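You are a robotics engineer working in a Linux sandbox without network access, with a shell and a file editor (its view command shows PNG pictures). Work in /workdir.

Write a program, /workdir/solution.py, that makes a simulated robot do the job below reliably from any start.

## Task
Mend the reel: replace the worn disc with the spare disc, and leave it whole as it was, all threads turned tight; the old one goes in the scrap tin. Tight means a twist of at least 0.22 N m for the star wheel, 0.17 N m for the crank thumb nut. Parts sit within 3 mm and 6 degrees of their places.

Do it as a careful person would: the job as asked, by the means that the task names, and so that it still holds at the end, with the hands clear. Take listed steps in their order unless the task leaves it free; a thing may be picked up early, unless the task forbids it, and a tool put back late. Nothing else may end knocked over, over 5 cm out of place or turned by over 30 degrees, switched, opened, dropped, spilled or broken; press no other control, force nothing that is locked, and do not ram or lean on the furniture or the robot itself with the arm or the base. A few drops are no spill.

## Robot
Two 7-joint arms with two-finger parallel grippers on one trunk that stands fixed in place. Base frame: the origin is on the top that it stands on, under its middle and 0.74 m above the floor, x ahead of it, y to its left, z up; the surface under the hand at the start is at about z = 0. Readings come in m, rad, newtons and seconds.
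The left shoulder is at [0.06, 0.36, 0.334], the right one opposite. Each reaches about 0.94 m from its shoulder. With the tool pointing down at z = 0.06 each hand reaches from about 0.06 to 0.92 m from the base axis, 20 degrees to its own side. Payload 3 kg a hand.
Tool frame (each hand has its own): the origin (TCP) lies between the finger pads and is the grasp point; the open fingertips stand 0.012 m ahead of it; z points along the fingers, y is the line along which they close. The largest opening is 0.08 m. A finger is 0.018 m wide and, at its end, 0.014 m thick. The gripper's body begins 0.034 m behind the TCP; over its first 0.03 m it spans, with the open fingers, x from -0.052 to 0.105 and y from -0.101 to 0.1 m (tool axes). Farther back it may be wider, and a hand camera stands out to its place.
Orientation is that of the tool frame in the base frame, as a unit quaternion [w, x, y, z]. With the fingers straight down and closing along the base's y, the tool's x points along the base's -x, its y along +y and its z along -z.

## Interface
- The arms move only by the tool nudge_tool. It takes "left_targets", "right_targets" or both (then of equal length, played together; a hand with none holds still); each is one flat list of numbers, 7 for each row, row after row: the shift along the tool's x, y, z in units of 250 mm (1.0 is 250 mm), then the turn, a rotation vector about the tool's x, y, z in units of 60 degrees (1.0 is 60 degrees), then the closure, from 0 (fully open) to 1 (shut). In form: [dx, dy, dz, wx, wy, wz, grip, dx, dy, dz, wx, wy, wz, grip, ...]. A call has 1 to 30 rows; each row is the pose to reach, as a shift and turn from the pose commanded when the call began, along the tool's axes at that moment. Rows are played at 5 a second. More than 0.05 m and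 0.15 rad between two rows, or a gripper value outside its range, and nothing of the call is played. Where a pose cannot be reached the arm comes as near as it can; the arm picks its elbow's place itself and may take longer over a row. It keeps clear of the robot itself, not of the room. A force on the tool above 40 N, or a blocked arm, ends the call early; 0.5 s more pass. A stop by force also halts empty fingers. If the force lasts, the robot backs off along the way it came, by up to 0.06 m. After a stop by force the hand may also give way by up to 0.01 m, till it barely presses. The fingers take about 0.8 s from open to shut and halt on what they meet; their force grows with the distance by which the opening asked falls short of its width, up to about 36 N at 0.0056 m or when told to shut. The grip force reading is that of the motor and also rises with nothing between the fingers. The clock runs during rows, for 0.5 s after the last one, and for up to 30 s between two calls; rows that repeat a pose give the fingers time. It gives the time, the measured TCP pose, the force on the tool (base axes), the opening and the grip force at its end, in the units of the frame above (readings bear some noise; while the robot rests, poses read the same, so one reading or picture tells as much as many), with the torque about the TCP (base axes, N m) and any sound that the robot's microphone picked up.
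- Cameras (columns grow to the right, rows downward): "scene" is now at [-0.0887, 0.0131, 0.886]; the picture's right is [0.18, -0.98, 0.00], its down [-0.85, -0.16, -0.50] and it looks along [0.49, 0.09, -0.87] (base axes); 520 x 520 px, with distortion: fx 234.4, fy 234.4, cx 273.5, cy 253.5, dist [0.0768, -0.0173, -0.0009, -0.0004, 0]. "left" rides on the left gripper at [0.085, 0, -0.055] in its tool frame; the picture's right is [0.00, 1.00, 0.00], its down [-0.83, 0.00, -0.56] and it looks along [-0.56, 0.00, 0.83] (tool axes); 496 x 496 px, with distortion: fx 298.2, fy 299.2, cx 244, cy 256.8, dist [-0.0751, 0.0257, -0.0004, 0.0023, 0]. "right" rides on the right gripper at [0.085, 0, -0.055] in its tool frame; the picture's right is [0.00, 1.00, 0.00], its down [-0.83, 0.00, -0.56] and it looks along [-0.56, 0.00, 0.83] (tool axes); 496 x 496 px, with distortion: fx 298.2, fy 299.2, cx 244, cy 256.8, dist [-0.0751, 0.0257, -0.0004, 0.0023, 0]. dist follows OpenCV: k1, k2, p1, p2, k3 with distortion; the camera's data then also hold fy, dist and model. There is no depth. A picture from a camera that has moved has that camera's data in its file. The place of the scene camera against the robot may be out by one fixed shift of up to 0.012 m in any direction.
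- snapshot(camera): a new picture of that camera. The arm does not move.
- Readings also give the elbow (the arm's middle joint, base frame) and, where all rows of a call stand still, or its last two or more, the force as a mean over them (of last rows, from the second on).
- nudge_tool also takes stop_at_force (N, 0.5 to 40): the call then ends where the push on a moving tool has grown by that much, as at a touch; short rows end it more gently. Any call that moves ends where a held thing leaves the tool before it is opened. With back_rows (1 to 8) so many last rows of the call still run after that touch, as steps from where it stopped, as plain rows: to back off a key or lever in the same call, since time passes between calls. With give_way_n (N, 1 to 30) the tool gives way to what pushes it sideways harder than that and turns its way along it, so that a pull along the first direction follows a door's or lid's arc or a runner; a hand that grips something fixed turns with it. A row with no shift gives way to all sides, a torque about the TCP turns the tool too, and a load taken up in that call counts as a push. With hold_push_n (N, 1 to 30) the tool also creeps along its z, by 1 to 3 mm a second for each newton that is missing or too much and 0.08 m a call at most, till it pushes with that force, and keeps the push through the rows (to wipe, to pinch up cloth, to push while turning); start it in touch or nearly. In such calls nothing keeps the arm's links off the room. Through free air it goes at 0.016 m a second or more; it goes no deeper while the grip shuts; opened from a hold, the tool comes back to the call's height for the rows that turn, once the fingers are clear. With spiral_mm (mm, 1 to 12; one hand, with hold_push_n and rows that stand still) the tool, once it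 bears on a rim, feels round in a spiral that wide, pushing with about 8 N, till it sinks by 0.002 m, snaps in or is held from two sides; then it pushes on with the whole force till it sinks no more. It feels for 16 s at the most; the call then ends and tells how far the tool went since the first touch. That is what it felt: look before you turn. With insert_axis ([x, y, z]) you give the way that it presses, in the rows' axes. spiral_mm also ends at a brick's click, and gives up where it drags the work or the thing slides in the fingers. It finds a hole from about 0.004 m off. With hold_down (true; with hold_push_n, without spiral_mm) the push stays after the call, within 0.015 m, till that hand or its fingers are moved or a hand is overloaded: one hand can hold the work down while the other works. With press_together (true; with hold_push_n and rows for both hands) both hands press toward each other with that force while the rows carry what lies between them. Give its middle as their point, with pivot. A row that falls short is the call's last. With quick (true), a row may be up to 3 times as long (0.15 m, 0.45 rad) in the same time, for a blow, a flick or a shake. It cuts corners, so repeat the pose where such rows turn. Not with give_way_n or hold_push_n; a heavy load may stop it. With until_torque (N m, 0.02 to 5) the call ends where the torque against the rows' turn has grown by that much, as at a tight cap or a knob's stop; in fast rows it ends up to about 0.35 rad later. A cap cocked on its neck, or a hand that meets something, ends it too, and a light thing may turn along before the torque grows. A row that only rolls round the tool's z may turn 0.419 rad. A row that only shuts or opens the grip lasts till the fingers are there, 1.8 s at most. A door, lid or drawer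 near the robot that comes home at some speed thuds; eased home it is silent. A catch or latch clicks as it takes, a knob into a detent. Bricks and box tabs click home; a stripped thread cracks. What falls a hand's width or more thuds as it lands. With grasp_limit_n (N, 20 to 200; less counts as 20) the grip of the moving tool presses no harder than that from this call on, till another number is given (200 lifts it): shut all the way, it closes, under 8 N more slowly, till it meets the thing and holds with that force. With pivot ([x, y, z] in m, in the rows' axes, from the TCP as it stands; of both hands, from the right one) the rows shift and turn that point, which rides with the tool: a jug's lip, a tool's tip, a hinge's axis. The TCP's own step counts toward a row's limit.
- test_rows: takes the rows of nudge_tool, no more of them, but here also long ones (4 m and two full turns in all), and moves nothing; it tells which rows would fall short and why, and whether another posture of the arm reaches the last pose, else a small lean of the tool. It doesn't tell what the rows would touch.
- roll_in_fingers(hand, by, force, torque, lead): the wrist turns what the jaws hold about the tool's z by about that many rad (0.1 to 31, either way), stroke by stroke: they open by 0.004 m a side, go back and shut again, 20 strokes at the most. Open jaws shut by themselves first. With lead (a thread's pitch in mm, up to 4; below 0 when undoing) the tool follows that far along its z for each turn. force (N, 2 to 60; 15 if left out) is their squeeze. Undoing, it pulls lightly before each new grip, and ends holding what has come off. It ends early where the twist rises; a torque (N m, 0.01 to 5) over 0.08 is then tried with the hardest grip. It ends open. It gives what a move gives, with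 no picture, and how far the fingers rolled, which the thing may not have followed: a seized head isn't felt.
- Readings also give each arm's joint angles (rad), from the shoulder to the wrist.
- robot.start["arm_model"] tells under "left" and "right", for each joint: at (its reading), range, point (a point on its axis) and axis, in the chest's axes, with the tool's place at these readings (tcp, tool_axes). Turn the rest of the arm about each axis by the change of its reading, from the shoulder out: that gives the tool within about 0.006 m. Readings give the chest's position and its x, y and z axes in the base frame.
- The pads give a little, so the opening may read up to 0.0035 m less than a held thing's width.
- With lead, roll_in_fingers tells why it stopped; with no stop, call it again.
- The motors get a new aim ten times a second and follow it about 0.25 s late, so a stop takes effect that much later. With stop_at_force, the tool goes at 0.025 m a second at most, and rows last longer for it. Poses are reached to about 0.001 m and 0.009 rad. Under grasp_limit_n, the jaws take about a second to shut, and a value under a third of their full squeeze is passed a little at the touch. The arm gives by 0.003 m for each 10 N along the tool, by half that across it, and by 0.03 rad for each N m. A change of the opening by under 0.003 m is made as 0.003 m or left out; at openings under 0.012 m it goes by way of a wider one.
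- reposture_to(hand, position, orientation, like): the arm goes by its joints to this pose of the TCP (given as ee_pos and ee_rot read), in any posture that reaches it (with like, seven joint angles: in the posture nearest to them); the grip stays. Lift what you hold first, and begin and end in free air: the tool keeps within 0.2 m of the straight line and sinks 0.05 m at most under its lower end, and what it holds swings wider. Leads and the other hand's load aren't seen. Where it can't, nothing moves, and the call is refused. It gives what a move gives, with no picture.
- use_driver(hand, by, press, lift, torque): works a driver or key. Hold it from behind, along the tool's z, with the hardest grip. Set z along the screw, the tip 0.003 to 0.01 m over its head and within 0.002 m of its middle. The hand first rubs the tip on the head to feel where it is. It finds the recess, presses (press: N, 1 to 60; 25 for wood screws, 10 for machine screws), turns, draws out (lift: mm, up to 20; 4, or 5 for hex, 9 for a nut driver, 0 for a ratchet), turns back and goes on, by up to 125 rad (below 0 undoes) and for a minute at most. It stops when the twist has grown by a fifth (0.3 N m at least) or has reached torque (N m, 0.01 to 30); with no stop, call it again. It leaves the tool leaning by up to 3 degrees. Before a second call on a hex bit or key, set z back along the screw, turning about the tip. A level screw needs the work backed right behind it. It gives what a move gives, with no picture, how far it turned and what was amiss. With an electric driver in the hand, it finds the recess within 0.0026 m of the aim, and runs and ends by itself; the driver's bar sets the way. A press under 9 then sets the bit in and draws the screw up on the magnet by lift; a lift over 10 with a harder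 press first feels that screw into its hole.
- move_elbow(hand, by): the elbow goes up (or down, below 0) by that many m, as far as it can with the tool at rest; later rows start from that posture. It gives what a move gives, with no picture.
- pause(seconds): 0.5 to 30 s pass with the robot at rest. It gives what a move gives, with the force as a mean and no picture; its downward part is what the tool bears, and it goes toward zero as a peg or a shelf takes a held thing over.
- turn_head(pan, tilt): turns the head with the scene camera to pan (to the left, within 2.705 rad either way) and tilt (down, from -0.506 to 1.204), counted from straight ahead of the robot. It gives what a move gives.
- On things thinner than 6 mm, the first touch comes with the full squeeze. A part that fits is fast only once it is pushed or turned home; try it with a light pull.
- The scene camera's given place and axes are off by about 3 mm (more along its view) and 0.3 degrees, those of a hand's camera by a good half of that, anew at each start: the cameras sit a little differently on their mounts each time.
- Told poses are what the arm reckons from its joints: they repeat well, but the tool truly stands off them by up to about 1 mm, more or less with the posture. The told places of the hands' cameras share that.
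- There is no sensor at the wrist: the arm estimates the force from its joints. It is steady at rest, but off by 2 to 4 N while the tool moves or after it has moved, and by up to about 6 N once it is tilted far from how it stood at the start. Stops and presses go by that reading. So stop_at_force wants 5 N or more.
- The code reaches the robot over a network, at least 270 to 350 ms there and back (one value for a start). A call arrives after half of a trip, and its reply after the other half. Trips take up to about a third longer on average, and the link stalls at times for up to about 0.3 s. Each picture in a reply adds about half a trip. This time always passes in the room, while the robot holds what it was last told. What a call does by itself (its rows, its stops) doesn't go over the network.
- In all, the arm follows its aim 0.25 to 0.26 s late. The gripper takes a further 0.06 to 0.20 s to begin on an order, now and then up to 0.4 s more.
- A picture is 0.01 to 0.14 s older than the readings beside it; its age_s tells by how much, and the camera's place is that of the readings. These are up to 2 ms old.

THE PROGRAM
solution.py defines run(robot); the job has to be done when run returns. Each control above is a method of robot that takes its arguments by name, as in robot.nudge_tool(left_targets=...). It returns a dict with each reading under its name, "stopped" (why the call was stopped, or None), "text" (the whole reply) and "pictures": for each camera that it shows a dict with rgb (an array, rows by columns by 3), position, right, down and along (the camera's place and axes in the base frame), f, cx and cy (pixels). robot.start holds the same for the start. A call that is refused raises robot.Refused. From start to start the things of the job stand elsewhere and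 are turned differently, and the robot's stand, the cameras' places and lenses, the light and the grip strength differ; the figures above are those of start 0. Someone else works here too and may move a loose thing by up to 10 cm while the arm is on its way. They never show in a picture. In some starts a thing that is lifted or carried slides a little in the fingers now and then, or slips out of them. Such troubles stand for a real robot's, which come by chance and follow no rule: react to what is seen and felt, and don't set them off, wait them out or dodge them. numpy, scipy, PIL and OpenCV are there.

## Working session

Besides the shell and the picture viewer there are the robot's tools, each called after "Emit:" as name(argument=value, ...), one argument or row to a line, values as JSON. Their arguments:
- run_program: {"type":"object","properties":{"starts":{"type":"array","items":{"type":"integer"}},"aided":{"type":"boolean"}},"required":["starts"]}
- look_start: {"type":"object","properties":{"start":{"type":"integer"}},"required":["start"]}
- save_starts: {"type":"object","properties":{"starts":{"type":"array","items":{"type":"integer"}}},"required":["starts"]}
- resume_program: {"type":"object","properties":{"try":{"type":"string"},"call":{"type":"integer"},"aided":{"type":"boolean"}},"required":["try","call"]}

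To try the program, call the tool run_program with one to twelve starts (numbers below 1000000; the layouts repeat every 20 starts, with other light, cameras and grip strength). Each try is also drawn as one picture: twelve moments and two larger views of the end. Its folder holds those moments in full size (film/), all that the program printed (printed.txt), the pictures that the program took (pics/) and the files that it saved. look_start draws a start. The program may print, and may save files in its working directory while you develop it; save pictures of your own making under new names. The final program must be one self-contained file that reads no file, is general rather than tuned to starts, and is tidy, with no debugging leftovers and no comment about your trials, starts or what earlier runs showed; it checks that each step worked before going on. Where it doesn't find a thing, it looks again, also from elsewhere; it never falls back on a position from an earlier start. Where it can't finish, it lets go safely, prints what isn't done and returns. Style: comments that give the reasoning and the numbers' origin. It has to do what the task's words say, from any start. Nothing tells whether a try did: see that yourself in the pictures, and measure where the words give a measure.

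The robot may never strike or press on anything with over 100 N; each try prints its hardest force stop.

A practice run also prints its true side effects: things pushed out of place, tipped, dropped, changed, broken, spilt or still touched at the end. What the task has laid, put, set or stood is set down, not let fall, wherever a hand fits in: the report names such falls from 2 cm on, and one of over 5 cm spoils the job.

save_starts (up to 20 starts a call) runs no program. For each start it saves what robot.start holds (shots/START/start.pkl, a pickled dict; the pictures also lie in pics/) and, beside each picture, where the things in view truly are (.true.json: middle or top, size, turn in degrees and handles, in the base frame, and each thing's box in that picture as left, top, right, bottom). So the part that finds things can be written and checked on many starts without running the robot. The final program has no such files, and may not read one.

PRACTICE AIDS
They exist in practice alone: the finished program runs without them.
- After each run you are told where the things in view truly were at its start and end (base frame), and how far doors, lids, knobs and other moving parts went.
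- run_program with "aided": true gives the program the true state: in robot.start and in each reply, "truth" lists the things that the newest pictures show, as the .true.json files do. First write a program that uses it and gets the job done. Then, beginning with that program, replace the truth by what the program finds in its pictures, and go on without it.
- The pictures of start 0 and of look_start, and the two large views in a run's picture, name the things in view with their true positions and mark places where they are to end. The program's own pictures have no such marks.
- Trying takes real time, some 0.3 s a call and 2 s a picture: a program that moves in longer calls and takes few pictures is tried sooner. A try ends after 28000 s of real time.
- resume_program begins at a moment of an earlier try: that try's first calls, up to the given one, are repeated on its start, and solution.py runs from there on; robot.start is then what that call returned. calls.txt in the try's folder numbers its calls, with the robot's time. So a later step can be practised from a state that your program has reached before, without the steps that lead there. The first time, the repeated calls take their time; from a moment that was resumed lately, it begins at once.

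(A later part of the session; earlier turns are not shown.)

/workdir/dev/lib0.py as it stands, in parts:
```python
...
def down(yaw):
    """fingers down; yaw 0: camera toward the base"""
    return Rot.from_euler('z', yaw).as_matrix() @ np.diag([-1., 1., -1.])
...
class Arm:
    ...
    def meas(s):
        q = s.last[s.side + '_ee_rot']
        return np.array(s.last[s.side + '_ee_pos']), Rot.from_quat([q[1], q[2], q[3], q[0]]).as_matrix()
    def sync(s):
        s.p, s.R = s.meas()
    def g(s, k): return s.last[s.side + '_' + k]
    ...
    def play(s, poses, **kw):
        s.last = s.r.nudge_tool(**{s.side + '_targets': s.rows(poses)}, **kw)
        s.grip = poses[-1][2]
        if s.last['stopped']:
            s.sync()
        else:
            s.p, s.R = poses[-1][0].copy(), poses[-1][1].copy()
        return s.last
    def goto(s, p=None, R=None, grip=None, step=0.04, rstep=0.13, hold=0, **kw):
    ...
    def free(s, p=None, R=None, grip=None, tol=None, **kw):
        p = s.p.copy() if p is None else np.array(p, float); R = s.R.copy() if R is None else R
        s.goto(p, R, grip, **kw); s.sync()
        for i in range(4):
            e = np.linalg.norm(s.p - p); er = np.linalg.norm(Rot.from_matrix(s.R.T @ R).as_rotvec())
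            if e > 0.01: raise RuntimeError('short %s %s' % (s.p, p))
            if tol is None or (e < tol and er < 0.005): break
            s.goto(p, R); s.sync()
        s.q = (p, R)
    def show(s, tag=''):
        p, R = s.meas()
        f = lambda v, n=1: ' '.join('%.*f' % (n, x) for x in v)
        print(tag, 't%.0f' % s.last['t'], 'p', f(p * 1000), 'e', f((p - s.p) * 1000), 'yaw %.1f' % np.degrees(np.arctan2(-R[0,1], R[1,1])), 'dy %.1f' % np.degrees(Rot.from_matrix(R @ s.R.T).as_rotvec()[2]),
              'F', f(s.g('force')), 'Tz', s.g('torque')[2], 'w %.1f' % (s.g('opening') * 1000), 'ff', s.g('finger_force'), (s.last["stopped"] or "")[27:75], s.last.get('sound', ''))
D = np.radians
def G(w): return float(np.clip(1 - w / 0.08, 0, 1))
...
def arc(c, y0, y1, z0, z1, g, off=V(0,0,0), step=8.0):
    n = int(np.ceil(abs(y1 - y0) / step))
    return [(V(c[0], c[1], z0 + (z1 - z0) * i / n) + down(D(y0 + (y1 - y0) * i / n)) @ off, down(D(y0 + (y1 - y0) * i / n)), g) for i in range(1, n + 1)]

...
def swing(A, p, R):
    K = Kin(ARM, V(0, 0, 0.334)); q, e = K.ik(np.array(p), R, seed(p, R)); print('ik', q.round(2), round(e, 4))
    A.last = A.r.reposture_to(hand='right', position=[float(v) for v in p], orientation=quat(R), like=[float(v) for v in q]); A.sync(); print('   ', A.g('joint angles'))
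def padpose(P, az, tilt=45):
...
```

```bash
cd /workdir; grep -v 'reel crank .0.352, 0.087, 0.18. .0.106, 0.022, 0.038. -90.0' runs/018_start0/printed.txt | cut -c1-170
```

```text
press t335 p 352.0 100.5 189.7 e -0.4 0.3 1.5 yaw 130.1 dy 0.1 F -1.3 2.8 3.1 Tz 0.05 w 23.7 ff 35.8  
first t338 p 352.2 100.5 189.6 e -0.2 0.3 1.4 yaw 49.9 dy -0.1 F -0.8 4.0 2.3 Tz -0.01 w 23.7 ff 35.7  
    crank thumb nut [0.352, 0.1, 0.182] [0.025, 0.025, 0.016] 82.0 0 [0.174, 0.19]
pull t340 p 352.2 100.5 189.6 e -0.2 0.3 -1.6 yaw 50.1 dy 0.1 F 1.1 5.5 -5.1 Tz 0.03 w 23.7 ff 36.1  
    crank thumb nut [0.352, 0.1, 0.182] [0.025, 0.025, 0.016] 81.0 0 [0.174, 0.19]
  shut t345 p 353.2 99.1 187.5 e 0.0 0.0 0.0 yaw 129.9 dy 0.0 F -0.2 -0.6 1.4 Tz -0.14 w 24.1 ff 36.1  
stroke 0 t349 p 351.2 99.2 187.2 e -2.0 0.1 0.0 yaw 50.1 dy 0.1 F -7.0 -2.2 0.4 Tz -0.02 w 24.1 ff 35.9  
    crank thumb nut [0.352, 0.1, 0.182] [0.025, 0.025, 0.016] 2.0 0 [0.174, 0.19]
  shut t354 p 353.2 99.6 187.2 e 0.0 0.0 0.0 yaw 129.8 dy 0.0 F -5.5 -2.9 0.5 Tz -0.06 w 24.1 ff 35.9  
stroke 1 t357 p 351.4 99.7 186.7 e -1.8 0.1 -0.2 yaw 50.3 dy 0.3 F -10.1 -7.2 4.8 Tz 0.04 w 24.1 ff 35.9  
  shut t362 p 352.9 99.8 187.3 e 0.0 0.0 0.0 yaw 130.1 dy 0.0 F -9.6 -7.4 2.4 Tz -0.01 w 23.7 ff 35.8  
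stroke 2 t365 p 351.9 99.9 187.1 e -1.0 0.1 0.1 yaw 50.2 dy 0.2 F -13.3 -9.9 4.8 Tz 0.14 w 23.7 ff 36.2  
  shut t370 p 353.5 99.2 186.4 e 0.0 0.0 0.0 yaw 129.9 dy 0.0 F -8.2 -8.4 2.7 Tz 0.0 w 23.7 ff 35.8  
stroke 3 t373 p 351.0 99.1 186.1 e -2.5 -0.1 -0.0 yaw 49.8 dy -0.2 F -16.6 -13.1 5.4 Tz -0.03 w 23.7 ff 36.0  
    crank thumb nut [0.352, 0.1, 0.181] [0.025, 0.025, 0.016] 123.0 0 [0.173, 0.189]
  shut t378 p 352.8 99.9 185.5 e 0.0 0.0 0.0 yaw 130.2 dy 0.0 F -15.1 -11.7 4.2 Tz -0.08 w 24.1 ff 35.9  
stroke 4 t382 p 351.8 100.2 185.1 e -1.0 0.3 -0.1 yaw 50.2 dy 0.2 F -18.2 -11.8 2.6 Tz 0.12 w 24.1 ff 36.2  
  shut t388 p 353.4 99.3 186.6 e 0.0 0.0 0.0 yaw 129.9 dy 0.0 F -17.8 -15.2 4.5 Tz -0.02 w 23.7 ff 36.2  
stroke 5 t391 p 351.5 99.5 186.3 e -1.9 0.2 0.0 yaw 50.0 dy -0.0 F -21.9 -13.7 5.3 Tz -0.05 w 23.7 ff 36.3  
  shut t396 p 352.6 100.2 186.0 e 0.0 0.0 0.0 yaw 129.9 dy 0.0 F -17.9 -14.8 3.3 Tz 0.03 w 24.1 ff 35.5  
stroke 6 t399 p 353.0 101.2 185.7 e 0.4 1.0 0.0 yaw 50.2 dy 0.2 F -19.4 -11.2 2.4 Tz -0.04 w 23.7 ff 36.1  
    reel crank [0.351, 0.087, 0.18] [0.106, 0.022, 0.038] -92.0 0 [0.161, 0.199]
    crank thumb nut [0.352, 0.1, 0.181] [0.025, 0.025, 0.016] 79.0 0 [0.173, 0.189]
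  shut t405 p 353.5 99.2 185.8 e 0.0 0.0 0.0 yaw 129.4 dy 0.0 F -18.1 -14.8 6.6 Tz 0.02 w 23.7 ff 36.0  
stroke 7 t408 p 351.2 99.3 185.2 e -2.3 0.1 -0.3 yaw 50.2 dy 0.2 F -22.8 -14.0 4.7 Tz -0.02 w 23.7 ff 35.7  
  shut t413 p 353.3 99.7 185.5 e 0.0 0.0 0.0 yaw 129.9 dy 0.0 F -19.4 -16.0 6.5 Tz 0.03 w 24.1 ff 35.6  
stroke 8 t416 p 352.6 100.7 184.9 e -0.7 1.0 -0.3 yaw 50.1 dy 0.1 F -21.4 -13.2 3.8 Tz -0.08 w 24.1 ff 36.0  
  shut t420 p 353.3 99.5 185.9 e 0.0 0.0 0.0 yaw 129.7 dy 0.0 F -16.2 -13.1 4.1 Tz 0.03 w 23.7 ff 36.8  
stroke 9 t424 p 351.5 99.3 185.2 e -1.8 -0.2 -0.4 yaw 50.1 dy 0.1 F -26.5 -15.4 8.8 Tz -0.03 w 23.7 ff 36.4  
    reel crank [0.351, 0.087, 0.18] [0.106, 0.022, 0.038] -94.0 0 [0.161, 0.199]
    crank thumb nut [0.352, 0.1, 0.181] [0.025, 0.025, 0.016] 114.0 0 [0.173, 0.189]
  shut t429 p 353.3 99.5 184.6 e 0.0 0.0 0.0 yaw 130.1 dy 0.0 F -3.7 -1.2 1.8 Tz -0.06 w 24.1 ff 35.7 d): the force on the tool passed its limit at 48 
stroke 10 t432 p 351.2 99.1 184.4 e -2.1 -0.4 0.1 yaw 50.1 dy 0.1 F -10.3 -4.2 1.7 Tz -0.06 w 24.1 ff 35.7  
  shut t436 p 353.6 99.5 183.6 e 0.0 0.0 0.0 yaw 129.9 dy 0.0 F -5.0 -3.2 -0.5 Tz -0.02 w 23.7 ff 36.5  
stroke 11 t440 p 351.3 99.2 182.9 e -2.3 -0.3 -0.4 yaw 50.2 dy 0.2 F -12.4 -7.3 0.3 Tz -0.09 w 23.7 ff 36.0  
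  shut t444 p 353.2 99.2 185.3 e 0.0 0.0 0.0 yaw 129.9 dy 0.0 F -10.5 -9.2 1.8 Tz -0.09 w 24.1 ff 36.0  
stroke 12 t451 p 351.4 99.6 184.9 e -1.8 0.4 -0.1 yaw 50.1 dy 0.1 F -14.4 -11.3 3.9 Tz 0.03 w 23.7 ff 36.3  
    reel crank [0.351, 0.087, 0.18] [0.106, 0.022, 0.038] -95.0 0 [0.161, 0.199]
    crank thumb nut [0.352, 0.1, 0.181] [0.025, 0.025, 0.016] -11.0 0 [0.173, 0.189]
  shut t457 p 353.7 98.8 183.1 e 0.0 0.0 0.0 yaw 130.2 dy 0.0 F -12.5 -13.4 1.9 Tz 0.0 w 24.1 ff 35.6  
stroke 13 t462 p 351.5 99.4 182.4 e -2.2 0.6 -0.4 yaw 50.2 dy 0.2 F -18.4 -11.8 3.1 Tz -0.06 w 24.1 ff 36.5  
  shut t467 p 352.9 99.7 184.6 e 0.0 0.0 0.0 yaw 129.7 dy 0.0 F -18.6 -14.1 2.9 Tz -0.01 w 24.1 ff 36.0  
stroke 14 t472 p 352.2 100.3 184.2 e -0.7 0.6 -0.1 yaw 50.2 dy 0.2 F -18.5 -13.9 3.0 Tz -0.1 w 24.1 ff 36.6  
  shut t477 p 353.2 99.7 184.0 e 0.0 0.0 0.0 yaw 129.4 dy 0.0 F -19.2 -14.1 4.5 Tz -0.02 w 24.1 ff 35.6  
stroke 15 t483 p 352.1 100.2 183.4 e -1.1 0.5 -0.3 yaw 50.2 dy 0.2 F -23.5 -14.5 5.7 Tz 0.04 w 24.1 ff 35.6  
    reel crank [0.351, 0.087, 0.18] [0.106, 0.022, 0.038] -95.0 0 [0.161, 0.199]
    crank thumb nut [0.352, 0.1, 0.181] [0.025, 0.025, 0.016] -29.0 0 [0.173, 0.189]
  shut t488 p 353.2 99.6 185.1 e 0.0 0.0 0.0 yaw 129.9 dy 0.0 F -19.5 -15.4 6.8 Tz -0.08 w 23.7 ff 36.0  
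stroke 16 t496 p 351.7 99.8 184.5 e -1.5 0.2 -0.3 yaw 49.8 dy -0.2 F -22.5 -14.6 4.7 Tz -0.1 w 23.7 ff 35.8  
    reel crank [0.351, 0.087, 0.18] [0.106, 0.022, 0.038] -95.0 0 [0.161, 0.199]
    crank thumb nut [0.352, 0.1, 0.181] [0.025, 0.025, 0.016] -16.0 0 [0.173, 0.189]
  shut t501 p 352.7 99.8 183.6 e 0.0 0.0 0.0 yaw 129.9 dy 0.0 F -20.4 -15.0 4.2 Tz -0.09 w 24.4 ff 36.1  
stroke 17 t507 p 352.6 100.7 183.3 e -0.1 0.9 -0.0 yaw 49.9 dy -0.1 F -21.1 -15.0 3.6 Tz -0.1 w 24.1 ff 36.1  
    reel crank [0.351, 0.087, 0.18] [0.106, 0.022, 0.038] -95.0 0 [0.161, 0.199]
    crank thumb nut [0.352, 0.1, 0.181] [0.025, 0.025, 0.016] 4.0 0 [0.173, 0.189]
  shut t512 p 353.4 99.2 184.9 e 0.0 0.0 0.0 yaw 130.1 dy 0.0 F -18.3 -16.0 5.4 Tz 0.04 w 24.1 ff 35.7  
stroke 18 t517 p 352.0 100.2 184.3 e -1.4 1.0 -0.3 yaw 50.2 dy 0.2 F -21.8 -14.8 5.4 Tz 0.1 w 23.7 ff 35.5  
    reel crank [0.351, 0.087, 0.18] [0.106, 0.022, 0.038] -95.0 0 [0.161, 0.199]
    crank thumb nut [0.352, 0.1, 0.181] [0.025, 0.025, 0.016] 23.0 0 [0.173, 0.189]
  shut t522 p 353.4 99.6 183.6 e 0.0 0.0 0.0 yaw 129.2 dy 0.0 F -20.3 -15.9 4.5 Tz 0.01 w 24.1 ff 36.0  
stroke 19 t528 p 353.1 101.3 183.3 e -0.3 1.7 -0.0 yaw 50.2 dy 0.2 F -22.7 -13.5 2.8 Tz -0.15 w 24.1 ff 35.8  
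    reel crank [0.351, 0.087, 0.18] [0.106, 0.022, 0.038] -95.0 0 [0.161, 0.199]
    crank thumb nut [0.352, 0.1, 0.181] [0.025, 0.025, 0.016] 38.0 0 [0.173, 0.189]
  shut t533 p 353.8 98.6 184.4 e 0.0 0.0 0.0 yaw 129.9 dy 0.0 F -17.3 -14.6 5.0 Tz -0.01 w 24.1 ff 36.3  
stroke 20 t538 p 352.2 100.1 183.7 e -1.6 1.5 -0.4 yaw 50.2 dy 0.2 F -21.5 -10.9 2.7 Tz -0.16 w 23.7 ff 36.7  
    reel crank [0.351, 0.087, 0.18] [0.106, 0.022, 0.038] -95.0 0 [0.161, 0.199]
    crank thumb nut [0.352, 0.1, 0.181] [0.025, 0.025, 0.016] 34.0 0 [0.173, 0.189]
  shut t544 p 353.4 99.5 184.0 e 0.0 0.0 0.0 yaw 129.9 dy 0.0 F -17.7 -11.8 2.2 Tz -0.06 w 24.1 ff 35.7  
stroke 21 t549 p 352.1 100.3 183.6 e -1.3 0.8 -0.1 yaw 50.2 dy 0.2 F -22.4 -9.4 4.6 Tz -0.04 w 24.1 ff 36.2  
    reel crank [0.351, 0.087, 0.18] [0.106, 0.022, 0.038] -95.0 0 [0.161, 0.199]
    crank thumb nut [0.352, 0.1, 0.181] [0.025, 0.025, 0.016] 38.0 0 [0.173, 0.189]
  shut t554 p 353.4 99.2 184.4 e 0.0 0.0 0.0 yaw 129.7 dy 0.0 F -19.8 -16.0 6.6 Tz -0.06 w 24.1 ff 36.2  
stroke 22 t560 p 352.0 100.0 183.8 e -1.4 0.8 -0.3 yaw 50.1 dy 0.1 F -24.7 -12.7 4.4 Tz -0.01 w 24.1 ff 35.8  
    reel crank [0.351, 0.087, 0.18] [0.106, 0.022, 0.038] -95.0 0 [0.161, 0.199]
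    crank thumb nut [0.352, 0.1, 0.181] [0.025, 0.025, 0.016] 62.0 0 [0.173, 0.189]
  shut t565 p 352.8 100.3 184.3 e 0.0 0.0 0.0 yaw 129.7 dy 0.0 F -21.9 -11.9 4.7 Tz -0.02 w 24.1 ff 35.5  
stroke 23 t570 p 352.6 100.8 183.9 e -0.2 0.5 -0.1 yaw 50.1 dy 0.1 F -24.6 -13.8 4.9 Tz -0.03 w 23.7 ff 35.2  
    reel crank [0.351, 0.087, 0.18] [0.106, 0.022, 0.038] -95.0 0 [0.161, 0.199]
    crank thumb nut [0.352, 0.1, 0.181] [0.025, 0.025, 0.016] 78.0 0 [0.173, 0.189]
  shut t576 p 354.2 98.5 184.5 e 0.0 0.0 0.0 yaw 129.8 dy 0.0 F -17.1 -16.3 5.6 Tz -0.11 w 24.1 ff 36.2  
stroke 24 t582 p 351.8 99.6 183.7 e -2.4 1.1 -0.5 yaw 50.0 dy -0.0 F -24.4 -13.2 4.1 Tz 0.07 w 23.7 ff 35.6  
    reel crank [0.351, 0.087, 0.18] [0.106, 0.022, 0.038] -95.0 0 [0.161, 0.199]
    crank thumb nut [0.352, 0.1, 0.181] [0.025, 0.025, 0.016] 112.0 0 [0.173, 0.189]
  shut t587 p 354.3 98.3 184.1 e 0.0 0.0 0.0 yaw 129.9 dy 0.0 F -19.4 -15.6 5.6 Tz 0.08 w 24.1 ff 36.3  
stroke 25 t593 p 352.4 100.4 183.0 e -1.9 2.1 -0.8 yaw 50.1 dy 0.1 F -24.2 -14.5 2.4 Tz -0.1 w 24.1 ff 36.2  
    reel crank [0.351, 0.087, 0.18] [0.106, 0.022, 0.038] -95.0 0 [0.161, 0.199]
    crank thumb nut [0.352, 0.1, 0.181] [0.025, 0.025, 0.016] 151.0 0 [0.173, 0.189]
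  shut t598 p 353.2 99.4 184.9 e 0.0 0.0 0.0 yaw 129.9 dy 0.0 F -20.8 -13.8 4.7 Tz 0.04 w 24.1 ff 36.1  
stroke 26 t603 p 352.9 101.0 184.5 e -0.3 1.6 -0.1 yaw 50.1 dy 0.1 F -20.9 -8.3 1.7 Tz -0.11 w 23.7 ff 36.1  
    reel crank [0.351, 0.087, 0.18] [0.106, 0.022, 0.038] -95.0 0 [0.161, 0.199]
    crank thumb nut [0.352, 0.1, 0.181] [0.025, 0.025, 0.016] 168.0 0 [0.173, 0.19]
  shut t608 p 354.3 98.4 183.9 e 0.0 0.0 0.0 yaw 129.9 dy 0.0 F -19.4 -14.9 2.8 Tz -0.04 w 23.7 ff 35.8  
stroke 27 t613 p 351.5 99.5 183.3 e -2.8 1.1 -0.3 yaw 49.8 dy -0.2 F -27.9 -15.4 4.9 Tz -0.04 w 23.7 ff 36.2  
    reel crank [0.351, 0.087, 0.18] [0.106, 0.022, 0.038] -95.0 0 [0.161, 0.199]
    crank thumb nut [0.352, 0.1, 0.182] [0.025, 0.025, 0.016] -157.0 0 [0.174, 0.19]
  shut t618 p 354.4 98.2 185.6 e 0.0 0.0 0.0 yaw 130.5 dy 0.0 F -22.4 -16.0 7.5 Tz 0.0 w 24.1 ff 36.1  
stroke 28 t624 p 352.2 100.4 184.5 e -2.2 2.2 -0.8 yaw 49.7 dy -0.3 F -28.0 -11.3 4.7 Tz -0.1 w 24.1 ff 35.8  
    reel crank [0.351, 0.087, 0.18] [0.106, 0.022, 0.038] -95.0 0 [0.161, 0.199]
    crank thumb nut [0.352, 0.1, 0.182] [0.025, 0.025, 0.016] -119.0 0 [0.174, 0.19]
  shut t629 p 354.4 98.2 183.9 e 0.0 0.0 0.0 yaw 130.2 dy 0.0 F -20.5 -16.7 6.4 Tz -0.09 w 24.1 ff 35.8  
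stroke 29 t636 p 353.0 101.1 183.3 e -1.4 2.9 -0.3 yaw 50.1 dy 0.1 F -25.5 -7.4 4.0 Tz -0.1 w 23.7 ff 36.2  
    reel crank [0.351, 0.087, 0.18] [0.106, 0.022, 0.038] -95.0 0 [0.161, 0.199]
    crank thumb nut [0.352, 0.1, 0.182] [0.025, 0.025, 0.016] -101.0 0 [0.174, 0.19]
step t640 p 359.5 101.9 184.6 e 6.5 0.7 1.3 yaw 48.3 dy -0.2 F -3.4 -0.7 0.0 Tz -0.1 w 33.7 ff 1.0  
       [-0.39, -0.02, -0.1] [-2.99, -0.58, 0.2]
step t641 p 359.5 101.7 184.4 e 6.5 0.5 1.1 yaw 46.9 dy -0.1 F -3.3 -0.7 1.0 Tz -0.03 w 33.7 ff 0.0  
       [-0.41, 0.03, -0.03] [-3.56, -0.55, 0.95]
step t643 p 359.4 101.4 184.5 e 6.4 0.2 1.2 yaw 45.3 dy -0.3 F -5.3 -2.0 1.5 Tz 0.04 w 33.7 ff 1.1  
       [-0.31, -0.05, 0.04] [-5.4, -1.81, 1.45]
    reel crank [0.35, 0.087, 0.18] [0.106, 0.022, 0.038] -99.0 1 [0.161, 0.2]
    crank thumb nut [0.352, 0.1, 0.182] [0.025, 0.025, 0.016] -102.0 0 [0.174, 0.19]
step t645 p 359.2 100.9 184.4 e 6.2 -0.3 1.1 yaw 43.9 dy -0.1 F -5.7 -2.6 0.4 Tz 0.13 w 34.0 ff 1.4  
       [-0.27, 0.11, 0.13] [-5.18, -2.26, 0.3]
step t646 p 358.7 100.7 184.5 e 5.7 -0.5 1.2 yaw 42.5 dy -0.1 F -8.0 -5.7 3.2 Tz 0.22 w 33.7 ff 0.4  
       [-0.25, 0.16, 0.22] [-7.95, -5.83, 3.1]
step t648 p 357.9 100.8 184.5 e 4.9 -0.4 1.2 yaw 41.0 dy -0.1 F -8.3 -5.6 2.3 Tz 0.14 w 33.7 ff 0.6  
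       [-0.23, 0.07, 0.14] [-8.35, -5.98, 2.31]
    reel crank [0.35, 0.087, 0.18] [0.106, 0.022, 0.038] -99.0 0 [0.161, 0.199]
    crank thumb nut [0.352, 0.1, 0.182] [0.025, 0.025, 0.016] -102.0 0 [0.174, 0.19]
step t650 p 357.5 100.6 184.5 e 4.5 -0.6 1.2 yaw 39.6 dy 0.1 F -11.4 -7.2 4.3 Tz 0.22 w 33.7 ff 0.2  
       [-0.26, 0.15, 0.22] [-11.98, -7.54, 4.19]
step t651 p 357.2 100.4 184.5 e 4.2 -0.8 1.2 yaw 38.1 dy 0.0 F -12.7 -7.4 3.6 Tz 0.21 w 33.7 ff 0.0  
       [-0.25, 0.11, 0.21] [-12.76, -7.45, 3.54]
step t653 p 356.8 100.2 184.3 e 3.8 -1.0 1.0 yaw 36.8 dy 0.3 F -13.6 -8.5 2.9 Tz 0.28 w 33.7 ff 0.5  
       [-0.33, 0.21, 0.28] [-13.54, -8.55, 2.98]
    reel crank [0.35, 0.087, 0.18] [0.106, 0.022, 0.038] -99.0 0 [0.161, 0.199]
    crank thumb nut [0.352, 0.1, 0.182] [0.025, 0.025, 0.016] -102.0 0 [0.174, 0.19]
step t655 p 356.3 100.2 184.2 e 3.3 -1.0 0.9 yaw 35.4 dy 0.3 F -13.3 -9.3 4.1 Tz 0.34 w 33.7 ff 0.1  
       [-0.26, 0.21, 0.34] [-13.29, -9.53, 4.1]
step t656 p 355.8 100.2 184.3 e 2.8 -1.0 1.0 yaw 34.1 dy 0.5 F -15.8 -10.9 4.0 Tz 0.39 w 33.7 ff 0.1  
       [-0.21, 0.23, 0.39] [-15.71, -10.97, 3.83]
step t658 p 355.1 99.9 184.4 e 2.1 -1.3 1.1 yaw 32.8 dy 0.7 F -18.4 -12.4 5.2 Tz 0.47 w 33.7 ff 0.0  
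       [-0.17, 0.19, 0.47] [-18.61, -12.36, 5.3]
    reel crank [0.35, 0.087, 0.18] [0.106, 0.022, 0.038] -99.0 0 [0.161, 0.199]
    crank thumb nut [0.352, 0.1, 0.182] [0.025, 0.025, 0.016] -102.0 0 [0.174, 0.19]
step t660 p 354.6 99.9 184.4 e 1.6 -1.3 1.1 yaw 31.4 dy 0.9 F -19.7 -11.8 6.4 Tz 0.54 w 33.7 ff 0.1  
       [-0.34, 0.21, 0.54] [-19.83, -12.03, 6.4]
step t662 p 354.1 99.9 184.4 e 1.1 -1.3 1.1 yaw 29.8 dy 0.7 F -21.6 -13.3 6.0 Tz 0.54 w 33.7 ff 0.1  
       [-0.13, 0.15, 0.54] [-21.74, -13.34, 6.04]
step t663 p 353.7 99.9 184.4 e 0.7 -1.3 1.1 yaw 28.6 dy 1.0 F -21.8 -14.6 6.6 Tz 0.55 w 33.3 ff 0.0  
       [-0.04, 0.32, 0.55] [-21.84, -14.63, 6.78]
    reel crank [0.35, 0.087, 0.18] [0.106, 0.022, 0.038] -99.0 0 [0.161, 0.199]
    crank thumb nut [0.352, 0.1, 0.182] [0.025, 0.025, 0.016] -102.0 0 [0.174, 0.19]
step t665 p 353.0 99.9 184.4 e 0.0 -1.3 1.1 yaw 27.1 dy 1.0 F -25.6 -14.9 8.2 Tz 0.71 w 33.3 ff 0.1  
       [-0.15, 0.29, 0.71] [-25.85, -15.09, 8.36]
t: 665.1
left_ee_pos: [0.2995, 0.4997, 0.4]
left_ee_rot: [0.0, 0.0, 1.0, 0.001]
left_force: [0.7, -1.2, 0.1]
left_mean force: [0.71, -1.16, 0.02]
left_torque: [0.11, -0.02, 0.14]
left_opening: 0.0799
left_finger_force: 0.1
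left_joint angles: [-0.162, -0.963, -0.267, 2.658, -0.222, 1.435, -0.286]
left_elbow: [-0.1548, 0.347, 0.5799]
right_ee_pos: [0.353, 0.0999, 0.1844]
right_ee_rot: [-0.004, -0.234, 0.972, 0.0]
right_force: [-25.6, -14.9, 8.2]
right_mean force: [-25.85, -15.09, 8.36]
right_torque: [-0.15, 0.29, 0.71]
right_opening: 0.0333
right_finger_force: 0.1
right_joint angles: [-0.843, -0.894, 1.723, 2.143, 1.03, 1.122, -0.134]
right_elbow: [-0.048, -0.1161, 0.522]
right joints allow a turn about the tool's z of: [0.524, -4.014]
chest position: [0.0, -0.0001, 0.334]
chest axes: [[1.0, 0.0, 0.0002], [0.0, 1.0, 0.0001], [-0.0002, -0.0001, 1.0]]
head pan, tilt: [0.182, 1.049]
stops so far: 1, the hardest at 48 N
```

```bash
cd /workdir; grep -oh "stopped in row.*" runs/*/printed.txt | sed 's/row [0-9]*/row N/; s/at [0-9]* N/at X N/' | sort | uniq -c | cut -c1-400; grep -h "joint angles\|^ *\[" runs/017_start0/printed.txt | head -3; grep -oh "the force on the tool passed.*" runs/*/*.txt | head
```

```text
      5 stopped in row N (right hand): it sank and bears again, or is held from two sides; the commanded pose is now the measured one 
      5 stopped in row N (right hand): it sank and bears again, or is held from two sides; the commanded pose is now the measured one']
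     23 stopped in row N (right hand): the force on the tool changed by as much as was asked; the commanded pose now lies on the row's line, as far along as the tool got 
      1 stopped in row N (right hand): the held thing left the tool; the commanded pose is now the measured one 
      2 stopped in row N (right hand): the torque grew by the amount asked; the commanded pose is now the measured one 
      ['head pan, tilt: [0.182, 1.049]', 'stopped in row 2 (right hand): it sank and bears again, or is held from two sides; the commanded pose is now the measured one']
      ['head pan, tilt: [0.182, 1.049]', 'stopped in row 2 (right hand): it sank and bears again, or is held from two sides; the commanded pose is now the measured one']
      ['head pan, tilt: [0.182, 1.049]', 'stopped in row 2 (right hand): it sank and bears again, or is held from two sides; the commanded pose is now the measured one']
the force on the tool passed its limit at 48 
```

```bash
cd /workdir; python - <<'E'
s=open('dev/lib0.py').read()
s=s.replace("""        if s.last['stopped']:
            s.sync()
        else:""","""        if s.last['stopped'] and "row's line" in s.last['stopped']:
            d = poses[-1][0] - s.p; d /= np.linalg.norm(d) + 1e-12
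            s.p = s.p + d * (d @ (s.meas()[0] - s.p))
        elif s.last['stopped']:
            s.sync()
        else:""")
s=s.replace("""like=[float(v) for v in q]); A.sync(); print""","""like=[float(v) for v in q]); A.p, A.R = np.array(p, float), R; print""")
s=s.replace("""        s.goto(p, R, grip, **kw); s.sync()
        for i in range(4):
            e = np.linalg.norm(s.p - p); er = np.linalg.norm(Rot.from_matrix(s.R.T @ R).as_rotvec())
            if e > 0.01: raise RuntimeError('short %s %s' % (s.p, p))
            if tol is None or (e < tol and er < 0.005): break
            s.goto(p, R); s.sync()
        s.q = (p, R)""","""        s.goto(p, R, grip, **kw)
        if np.linalg.norm(s.meas()[0] - p) > 0.01: raise RuntimeError('short %s %s' % (s.p, p))""")
open('dev/lib1.py','w').write(s)
E
cat > dev/e16.py <<'E'
def nut(robot):
    T = {t['name']: t for t in robot.snapshot(camera='right')['truth']}
    n = T.get('crank thumb nut', {}); print('        nut', n.get('yaw'), n.get('foot_top_z'), 'crank', T.get('reel crank', {}).get('yaw'))
def run(robot):
    A = Arm(robot, 'right'); A.grip = 1
    print(A.g('joint angles'))
    c = np.array([0.3524, 0.1002, 0]); a, b = 126, 54
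    P = lambda z, y, g: (c + [0,0,z], down(D(y)), g)
    A.goto(c + [0,0,0.28]); swing(A, c + [0,0,0.27], down(D(a))); A.show('swung')
    A.goto(c + [0,0,0.2]); A.show('above'); nut(robot)
    A.goto(c + [0,0,0.18], step=0.002, stop_at_force=5); A.show('touch'); nut(robot)
    z = A.p[2] - 0.001
    A.play(arc(c, a, b, z, z, 1, step=9)); A.show('first'); nut(robot)
    z = 0.1885
    for k in range(34):
        zz = A.p[2]
        A.play([P(zz, b, G(0.033))] + arc(c, b, a, zz, z, G(0.033), step=24) + [P(z, a, G(0.033))] + [P(z, a, 1)]); A.show('  shut')
        A.play(arc(c, a, b, z, z, 1, step=12 if k < 12 else 4), until_torque=0.3); A.show('stroke %d' % k)
        nut(robot)
        if A.last['stopped']: break
        z = max(0.184, z - 0.00025)
    print(A.g('joint angles'))
E
cat dev/lib1.py dev/e16.py > solution.py; sed -n 117,124p runs/017_start0/calls.txt
```

```text
117 326.1 s nudge_tool
118 327.1 s nudge_tool
119 328.2 s nudge_tool
120 329.3 s nudge_tool
121 330.4 s nudge_tool
122 330.8 s snapshot
123 333.4 s nudge_tool
124 333.7 s snapshot
```

Emit:
resume_program(
  try="017_start0",
  call=122,
  aided=true,
)

```text
start 0: the program ran to its end; ended at 533 s after 86 calls; force stops 0; side effects: troll nut is still touched; picture: runs/019_start0/film.png
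truly, at the start (base frame, m): spare disc middle [0.291, -0.066, 0.005], turned 71.0 degrees; drag cover middle [0.352, 0.1, 0.115], turned -90.0 degrees; reel crank middle [0.352, 0.087, 0.18], turned -90.0 degrees; star wheel middle [0.352, 0.098, 0.154], turned -90.0 degrees; crank thumb nut middle [0.352, 0.1, 0.177], turned -90.0 degrees; troll scrap top [0.417, -0.176, 0.004], turned -106.0 degrees; leaflet middle [0.576, 0.19, 0.133], turned -92.0 degrees; scrap tin middle [0.417, -0.176, 0.014], turned -106.0 degrees
truly, at the end (base frame, m): spare disc middle [0.291, -0.066, 0.005], turned 71.0 degrees; drag cover middle [0.352, 0.1, 0.115], turned -90.0 degrees; spacer sleeve middle [0.352, 0.1, 0.141], turned -90.0 degrees; reel crank middle [0.352, 0.087, 0.18], turned -90.0 degrees; star wheel middle [0.352, 0.098, 0.154], turned -90.0 degrees; crank thumb nut middle [0.352, 0.1, 0.177], turned 30.0 degrees; troll scrap top [0.417, -0.176, 0.004], turned -106.0 degrees; leaflet middle [0.576, 0.19, 0.133], turned -92.0 degrees; scrap tin middle [0.417, -0.176, 0.014], turned -106.0 degrees
3 0.4 0.8 Tz -0.09 w 23.7 ff 36.4  
        nut -61.0 [0.171, 0.187] crank -90.0
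  shut t461 p 352.5 100.5 184.1 e 0.1 0.3 -0.1 yaw 125.9 dy -0.1 F 1.3 0.2 -0.6 Tz -0.05 w 24.1 ff 35.7  
stroke 17 t465 p 352.9 100.5 183.9 e 0.5 0.3 -0.3 yaw 54.0 dy 0.0 F -0.6 0.1 0.5 Tz -0.14 w 24.1 ff 35.9  
        nut -133.0 [0.171, 0.187] crank -90.0
  shut t469 p 352.5 100.2 183.7 e 0.1 0.0 -0.3 yaw 126.2 dy 0.2 F 0.1 1.7 -0.8 Tz -0.06 w 24.1 ff 36.2  
stroke 18 t474 p 352.6 100.2 183.5 e 0.2 0.0 -0.5 yaw 53.7 dy -0.3 F -1.3 1.7 1.1 Tz -0.05 w 24.1 ff 35.9  
        nut 155.0 [0.17, 0.186] crank -90.0
  shut t477 p 352.4 100.3 183.3 e 0.0 0.1 -0.7 yaw 126.0 dy -0.0 F -0.8 -0.2 0.3 Tz -0.05 w 23.7 ff 36.2  
stroke 19 t482 p 352.6 100.5 183.0 e 0.2 0.3 -1.0 yaw 53.9 dy -0.1 F -0.7 -0.5 1.1 Tz -0.02 w 23.7 ff 36.0  
        nut 83.0 [0.17, 0.186] crank -90.0
  shut t486 p 352.3 100.6 182.9 e -0.1 0.4 -1.1 yaw 125.9 dy -0.1 F 0.0 0.5 0.0 Tz 0.0 w 24.1 ff 36.3  
stroke 20 t490 p 352.7 100.6 182.7 e 0.3 0.4 -1.3 yaw 53.9 dy -0.1 F 0.7 2.8 -0.5 Tz -0.05 w 24.1 ff 36.0  
        nut 11.0 [0.17, 0.186] crank -90.0
  shut t494 p 352.5 100.3 183.5 e 0.1 0.1 -0.5 yaw 126.1 dy 0.1 F 0.1 0.8 -0.5 Tz -0.06 w 23.7 ff 35.9  
stroke 21 t498 p 352.5 100.4 183.4 e 0.1 0.2 -0.6 yaw 53.9 dy -0.1 F -0.9 1.2 0.3 Tz -0.09 w 23.7 ff 36.2  
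        nut -61.0 [0.17, 0.186] crank -90.0
  shut t502 p 352.1 100.8 183.4 e -0.3 0.6 -0.6 yaw 125.9 dy -0.1 F 2.1 2.7 1.7 Tz -0.14 w 24.1 ff 35.7  
stroke 22 t507 p 352.8 100.8 183.3 e 0.4 0.6 -0.7 yaw 54.0 dy 0.0 F 3.7 1.4 -1.1 Tz -0.02 w 24.1 ff 35.9  
        nut -133.0 [0.17, 0.186] crank -90.0
  shut t510 p 352.5 100.2 183.1 e 0.1 0.0 -0.9 yaw 125.9 dy -0.1 F 1.7 2.5 -0.3 Tz -0.06 w 24.1 ff 36.0  
stroke 23 t515 p 352.4 100.2 182.9 e 0.0 0.0 -1.1 yaw 53.9 dy -0.1 F -1.0 0.0 0.5 Tz -0.01 w 24.1 ff 35.9  
        nut 154.0 [0.169, 0.185] crank -90.0
  shut t518 p 352.4 100.4 183.1 e 0.0 0.2 -0.9 yaw 126.0 dy -0.0 F -1.8 1.4 0.0 Tz -0.01 w 23.7 ff 36.0  
stroke 24 t523 p 352.5 100.4 182.9 e 0.1 0.2 -1.1 yaw 53.9 dy -0.1 F 0.0 -0.5 1.2 Tz 0.03 w 23.7 ff 35.9  
        nut 82.0 [0.169, 0.185] crank -90.0
  shut t526 p 352.3 100.5 182.9 e -0.1 0.3 -1.1 yaw 125.7 dy -0.3 F 0.1 -0.1 1.4 Tz -0.29 w 24.1 ff 36.4  
stroke 25 t532 p 352.5 100.6 182.7 e 0.0 0.0 0.0 yaw 73.2 dy 0.0 F -1.1 -0.6 0.0 Tz -0.15 w 24.1 ff 35.1 nd): the torque grew by the amount asked; the co 
        nut 30.0 [0.169, 0.185] crank -90.0
[0.997, 0.204, 0.009, 2.225, -0.002, 0.714, -0.271]
```

```bash
cd /workdir; cut -c1-170 runs/019_start0/printed.txt; tail -2 runs/019_start0/calls.txt
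```

```text
[-0.812, -0.902, 1.677, 2.145, 1.03, 1.147, -1.934]
ik [ 1.    0.06  0.    2.16 -0.    0.92 -1.19] 0.0
    [0.99, 0.063, 0.014, 2.161, -0.002, 0.92, -1.196]
swung t337 p 352.9 100.3 270.0 e 0.5 0.1 0.0 yaw 126.1 dy 0.1 F 0.8 1.4 0.4 Tz -0.02 w 23.7 ff 35.9  
above t338 p 352.1 100.5 199.9 e -0.3 0.3 -0.1 yaw 126.1 dy 0.1 F -0.9 -0.6 0.7 Tz -0.13 w 23.7 ff 36.1  
        nut 158.0 [0.185, 0.201] crank -90.0
touch t341 p 352.5 100.6 189.7 e 0.1 0.4 -0.0 yaw 126.1 dy 0.1 F 0.7 0.8 1.0 Tz -0.1 w 23.7 ff 35.6 d): the force on the tool changed by as much as  
        nut 158.0 [0.174, 0.19] crank -90.0
first t344 p 352.8 100.7 189.5 e 0.4 0.5 0.8 yaw 53.8 dy -0.2 F -0.2 -0.8 4.7 Tz -0.01 w 23.7 ff 35.8  
        nut 86.0 [0.174, 0.19] crank -90.0
  shut t347 p 352.6 100.3 188.7 e 0.2 0.1 0.2 yaw 126.0 dy -0.0 F -1.5 -0.1 -0.2 Tz -0.01 w 24.1 ff 36.1  
stroke 0 t349 p 352.7 100.3 188.5 e 0.3 0.1 0.0 yaw 54.0 dy 0.0 F -0.5 0.0 0.9 Tz -0.02 w 24.1 ff 35.6  
        nut 14.0 [0.174, 0.19] crank -90.0
  shut t353 p 352.5 99.9 188.0 e 0.1 -0.3 -0.3 yaw 126.0 dy -0.0 F 1.0 -1.5 -0.3 Tz -0.08 w 23.7 ff 35.9  
stroke 1 t355 p 352.3 99.9 187.8 e -0.1 -0.3 -0.5 yaw 53.9 dy -0.1 F -1.4 1.5 0.4 Tz -0.01 w 23.7 ff 35.9  
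        nut -58.0 [0.174, 0.19] crank -90.0
  shut t359 p 352.4 100.4 187.6 e 0.0 0.2 -0.4 yaw 126.3 dy 0.3 F -1.7 0.7 0.3 Tz -0.05 w 24.1 ff 35.8  
stroke 2 t362 p 352.5 100.4 187.5 e 0.1 0.2 -0.5 yaw 54.1 dy 0.1 F 0.0 1.0 0.4 Tz -0.12 w 24.1 ff 35.7  
        nut -130.0 [0.174, 0.19] crank -90.0
  shut t365 p 352.3 100.3 188.8 e -0.1 0.1 1.0 yaw 125.9 dy -0.1 F 1.1 2.7 -1.2 Tz -0.05 w 23.7 ff 36.2  
stroke 3 t369 p 352.8 100.3 188.6 e 0.4 0.1 0.8 yaw 54.0 dy 0.0 F 1.8 1.9 3.1 Tz -0.06 w 23.7 ff 36.0  
        nut 158.0 [0.173, 0.189] crank -90.0
  shut t372 p 352.6 100.2 187.9 e 0.2 0.0 0.4 yaw 125.7 dy -0.3 F 1.0 3.6 -1.1 Tz 0.01 w 23.7 ff 36.1  
stroke 4 t374 p 352.5 100.2 187.7 e 0.1 0.0 0.2 yaw 54.1 dy 0.1 F -0.6 1.3 0.4 Tz -0.03 w 23.7 ff 35.6  
        nut 86.0 [0.173, 0.189] crank -90.0
  shut t378 p 352.7 100.0 187.4 e 0.3 -0.2 0.2 yaw 126.3 dy 0.3 F 1.2 2.4 0.9 Tz -0.06 w 24.1 ff 36.0  
stroke 5 t380 p 352.2 100.2 187.3 e -0.2 0.0 0.0 yaw 53.7 dy -0.3 F 0.0 0.7 -0.6 Tz -0.07 w 24.1 ff 36.2  
        nut 13.0 [0.173, 0.189] crank -90.0
  shut t384 p 352.2 100.7 187.2 e -0.2 0.5 0.2 yaw 126.0 dy -0.0 F 0.5 1.4 1.1 Tz -0.1 w 23.7 ff 36.4  
stroke 6 t386 p 352.6 100.7 187.0 e 0.2 0.5 0.0 yaw 54.1 dy 0.1 F 1.5 -1.4 -1.6 Tz 0.01 w 23.7 ff 36.3  
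        nut -59.0 [0.173, 0.189] crank -90.0
  shut t390 p 352.2 100.5 186.6 e -0.2 0.3 -0.2 yaw 125.9 dy -0.1 F 1.8 1.5 0.0 Tz 0.06 w 24.1 ff 36.1  
stroke 7 t392 p 352.8 100.6 186.4 e 0.4 0.4 -0.3 yaw 53.5 dy -0.5 F 1.9 1.5 -0.5 Tz 0.01 w 24.1 ff 36.0  
        nut -131.0 [0.173, 0.189] crank -90.0
  shut t395 p 352.5 100.2 186.2 e 0.1 0.0 -0.3 yaw 125.9 dy -0.1 F -1.9 0.8 1.5 Tz -0.08 w 23.7 ff 35.8  
stroke 8 t398 p 352.5 100.2 186.0 e 0.1 0.0 -0.5 yaw 54.1 dy 0.1 F 0.0 1.3 -1.2 Tz -0.09 w 23.7 ff 35.9  
        nut 157.0 [0.172, 0.188] crank -90.0
  shut t401 p 352.7 100.0 185.5 e 0.3 -0.2 -0.8 yaw 125.7 dy -0.3 F 0.7 0.4 -0.5 Tz 0.08 w 24.1 ff 36.2  
stroke 9 t404 p 352.4 100.0 185.3 e 0.0 -0.2 -1.0 yaw 53.9 dy -0.1 F -0.2 0.2 1.6 Tz -0.15 w 24.1 ff 36.0  
        nut 85.0 [0.172, 0.188] crank -90.0
  shut t407 p 352.4 100.4 185.2 e 0.0 0.2 -0.8 yaw 126.3 dy 0.3 F 1.3 0.8 -0.3 Tz 0.11 w 24.1 ff 36.2  
stroke 10 t409 p 352.7 100.4 185.0 e 0.3 0.2 -1.0 yaw 54.0 dy 0.0 F 1.0 -1.0 0.0 Tz 0.08 w 24.1 ff 36.4  
        nut 13.0 [0.172, 0.188] crank -90.0
  shut t413 p 352.3 100.5 185.7 e -0.1 0.3 -0.0 yaw 125.9 dy -0.1 F 0.6 1.1 -0.8 Tz -0.04 w 23.7 ff 35.6  
stroke 11 t415 p 352.8 100.5 185.5 e 0.4 0.3 -0.3 yaw 53.6 dy -0.4 F 2.2 -0.1 0.2 Tz -0.01 w 23.7 ff 36.1  
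        nut -59.0 [0.172, 0.188] crank -90.0
  shut t419 p 352.4 100.4 185.2 e 0.0 0.2 -0.3 yaw 126.1 dy 0.1 F -0.4 0.5 0.8 Tz 0.1 w 24.1 ff 36.1  
stroke 12 t423 p 352.8 100.4 185.0 e 0.4 0.2 -0.5 yaw 54.0 dy 0.0 F 0.3 0.6 1.6 Tz 0.0 w 24.1 ff 35.9  
        nut -132.0 [0.172, 0.188] crank -90.0
  shut t426 p 352.1 100.7 185.2 e -0.3 0.5 -0.0 yaw 126.3 dy 0.3 F 1.3 0.3 -0.6 Tz 0.0 w 24.1 ff 36.2  
stroke 13 t431 p 353.0 100.7 185.0 e 0.6 0.5 -0.3 yaw 54.0 dy 0.0 F 2.8 1.7 1.8 Tz -0.04 w 24.1 ff 36.1  
        nut 156.0 [0.171, 0.187] crank -90.0
  shut t434 p 352.4 100.5 184.8 e 0.0 0.3 -0.2 yaw 125.9 dy -0.1 F 0.4 2.0 0.2 Tz -0.03 w 23.7 ff 35.4  
stroke 14 t439 p 352.7 100.6 184.7 e 0.3 0.4 -0.3 yaw 53.7 dy -0.3 F 3.4 1.2 0.4 Tz 0.06 w 23.7 ff 36.2  
        nut 84.0 [0.171, 0.187] crank -90.0
  shut t443 p 352.3 100.6 184.6 e -0.1 0.4 -0.2 yaw 126.1 dy 0.1 F -1.2 -0.1 -0.6 Tz -0.02 w 24.1 ff 35.3  
stroke 15 t448 p 353.0 100.6 184.4 e 0.6 0.4 -0.3 yaw 54.1 dy 0.1 F 2.8 1.6 -0.3 Tz -0.06 w 24.1 ff 36.3  
        nut 12.0 [0.171, 0.187] crank -90.0
  shut t451 p 352.8 100.1 184.4 e 0.4 -0.1 -0.1 yaw 126.3 dy 0.3 F 1.0 2.0 -0.8 Tz -0.17 w 23.7 ff 36.1  
stroke 16 t458 p 352.6 100.1 184.2 e 0.2 -0.1 -0.3 yaw 53.9 dy -0.1 F -0.3 0.4 0.8 Tz -0.09 w 23.7 ff 36.4  
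        nut -61.0 [0.171, 0.187] crank -90.0
  shut t461 p 352.5 100.5 184.1 e 0.1 0.3 -0.1 yaw 125.9 dy -0.1 F 1.3 0.2 -0.6 Tz -0.05 w 24.1 ff 35.7  
stroke 17 t465 p 352.9 100.5 183.9 e 0.5 0.3 -0.3 yaw 54.0 dy 0.0 F -0.6 0.1 0.5 Tz -0.14 w 24.1 ff 35.9  
        nut -133.0 [0.171, 0.187] crank -90.0
  shut t469 p 352.5 100.2 183.7 e 0.1 0.0 -0.3 yaw 126.2 dy 0.2 F 0.1 1.7 -0.8 Tz -0.06 w 24.1 ff 36.2  
stroke 18 t474 p 352.6 100.2 183.5 e 0.2 0.0 -0.5 yaw 53.7 dy -0.3 F -1.3 1.7 1.1 Tz -0.05 w 24.1 ff 35.9  
        nut 155.0 [0.17, 0.186] crank -90.0
  shut t477 p 352.4 100.3 183.3 e 0.0 0.1 -0.7 yaw 126.0 dy -0.0 F -0.8 -0.2 0.3 Tz -0.05 w 23.7 ff 36.2  
stroke 19 t482 p 352.6 100.5 183.0 e 0.2 0.3 -1.0 yaw 53.9 dy -0.1 F -0.7 -0.5 1.1 Tz -0.02 w 23.7 ff 36.0  
        nut 83.0 [0.17, 0.186] crank -90.0
  shut t486 p 352.3 100.6 182.9 e -0.1 0.4 -1.1 yaw 125.9 dy -0.1 F 0.0 0.5 0.0 Tz 0.0 w 24.1 ff 36.3  
stroke 20 t490 p 352.7 100.6 182.7 e 0.3 0.4 -1.3 yaw 53.9 dy -0.1 F 0.7 2.8 -0.5 Tz -0.05 w 24.1 ff 36.0  
        nut 11.0 [0.17, 0.186] crank -90.0
  shut t494 p 352.5 100.3 183.5 e 0.1 0.1 -0.5 yaw 126.1 dy 0.1 F 0.1 0.8 -0.5 Tz -0.06 w 23.7 ff 35.9  
stroke 21 t498 p 352.5 100.4 183.4 e 0.1 0.2 -0.6 yaw 53.9 dy -0.1 F -0.9 1.2 0.3 Tz -0.09 w 23.7 ff 36.2  
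        nut -61.0 [0.17, 0.186] crank -90.0
  shut t502 p 352.1 100.8 183.4 e -0.3 0.6 -0.6 yaw 125.9 dy -0.1 F 2.1 2.7 1.7 Tz -0.14 w 24.1 ff 35.7  
stroke 22 t507 p 352.8 100.8 183.3 e 0.4 0.6 -0.7 yaw 54.0 dy 0.0 F 3.7 1.4 -1.1 Tz -0.02 w 24.1 ff 35.9  
        nut -133.0 [0.17, 0.186] crank -90.0
  shut t510 p 352.5 100.2 183.1 e 0.1 0.0 -0.9 yaw 125.9 dy -0.1 F 1.7 2.5 -0.3 Tz -0.06 w 24.1 ff 36.0  
stroke 23 t515 p 352.4 100.2 182.9 e 0.0 0.0 -1.1 yaw 53.9 dy -0.1 F -1.0 0.0 0.5 Tz -0.01 w 24.1 ff 35.9  
        nut 154.0 [0.169, 0.185] crank -90.0
  shut t518 p 352.4 100.4 183.1 e 0.0 0.2 -0.9 yaw 126.0 dy -0.0 F -1.8 1.4 0.0 Tz -0.01 w 23.7 ff 36.0  
stroke 24 t523 p 352.5 100.4 182.9 e 0.1 0.2 -1.1 yaw 53.9 dy -0.1 F 0.0 -0.5 1.2 Tz 0.03 w 23.7 ff 35.9  
        nut 82.0 [0.169, 0.185] crank -90.0
  shut t526 p 352.3 100.5 182.9 e -0.1 0.3 -1.1 yaw 125.7 dy -0.3 F 0.1 -0.1 1.4 Tz -0.29 w 24.1 ff 36.4  
stroke 25 t532 p 352.5 100.6 182.7 e 0.0 0.0 0.0 yaw 73.2 dy 0.0 F -1.1 -0.6 0.0 Tz -0.15 w 24.1 ff 35.1 nd): the torque grew by the amount asked; the co 
        nut 30.0 [0.169, 0.185] crank -90.0
[0.997, 0.204, 0.009, 2.225, -0.002, 0.714, -0.271]
207 532.2 s nudge_tool
208 532.6 s snapshot
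```

```bash
cd /workdir; cat > dev/e17.py <<'E'
def nut(robot):
    T = {t['name']: t for t in robot.snapshot(camera='right')['truth']}
    n = T.get('crank thumb nut', {}); print('        nut', n.get('yaw'), n.get('foot_top_z'), 'crank', T.get('reel crank', {}).get('yaw'))
def run(robot):
    A = Arm(robot, 'right'); A.grip = 1
    c = A.p * [1,1,0]; z = A.p[2]
    def regrip(y):
        A.goto(grip=G(0.033)); A.goto(R=down(D(y)), rstep=0.4, hold=1); A.goto(grip=1); A.show('regrip')
    def steps(n, d, every=4):
        for i in range(n):
            A.goto(R=Rot.from_euler('z', D(d)).as_matrix() @ A.R, hold=1); A.show('step')
            if i % every == every - 1: nut(robot)
            if 'crack' in A.last['text']: print(A.last['text'][-300:]); return
    regrip(126); steps(4, -3)
    regrip(115)
    A.last = robot.roll_in_fingers(hand='right', by=0.7, torque=0.25, lead=1.25); A.sync(); A.grip = G(A.g('opening')); A.show('rolled'); print(A.last['text'][-400:], [(k, v) for k, v in A.last.items() if k not in robot.start]); nut(robot)
    regrip(90); steps(16, 1.5)
    regrip(126); steps(24, -3, 2)
    regrip(126); steps(24, -3, 2)
E
cat dev/lib1.py dev/e17.py > solution.py
```

```text
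(no output)
```

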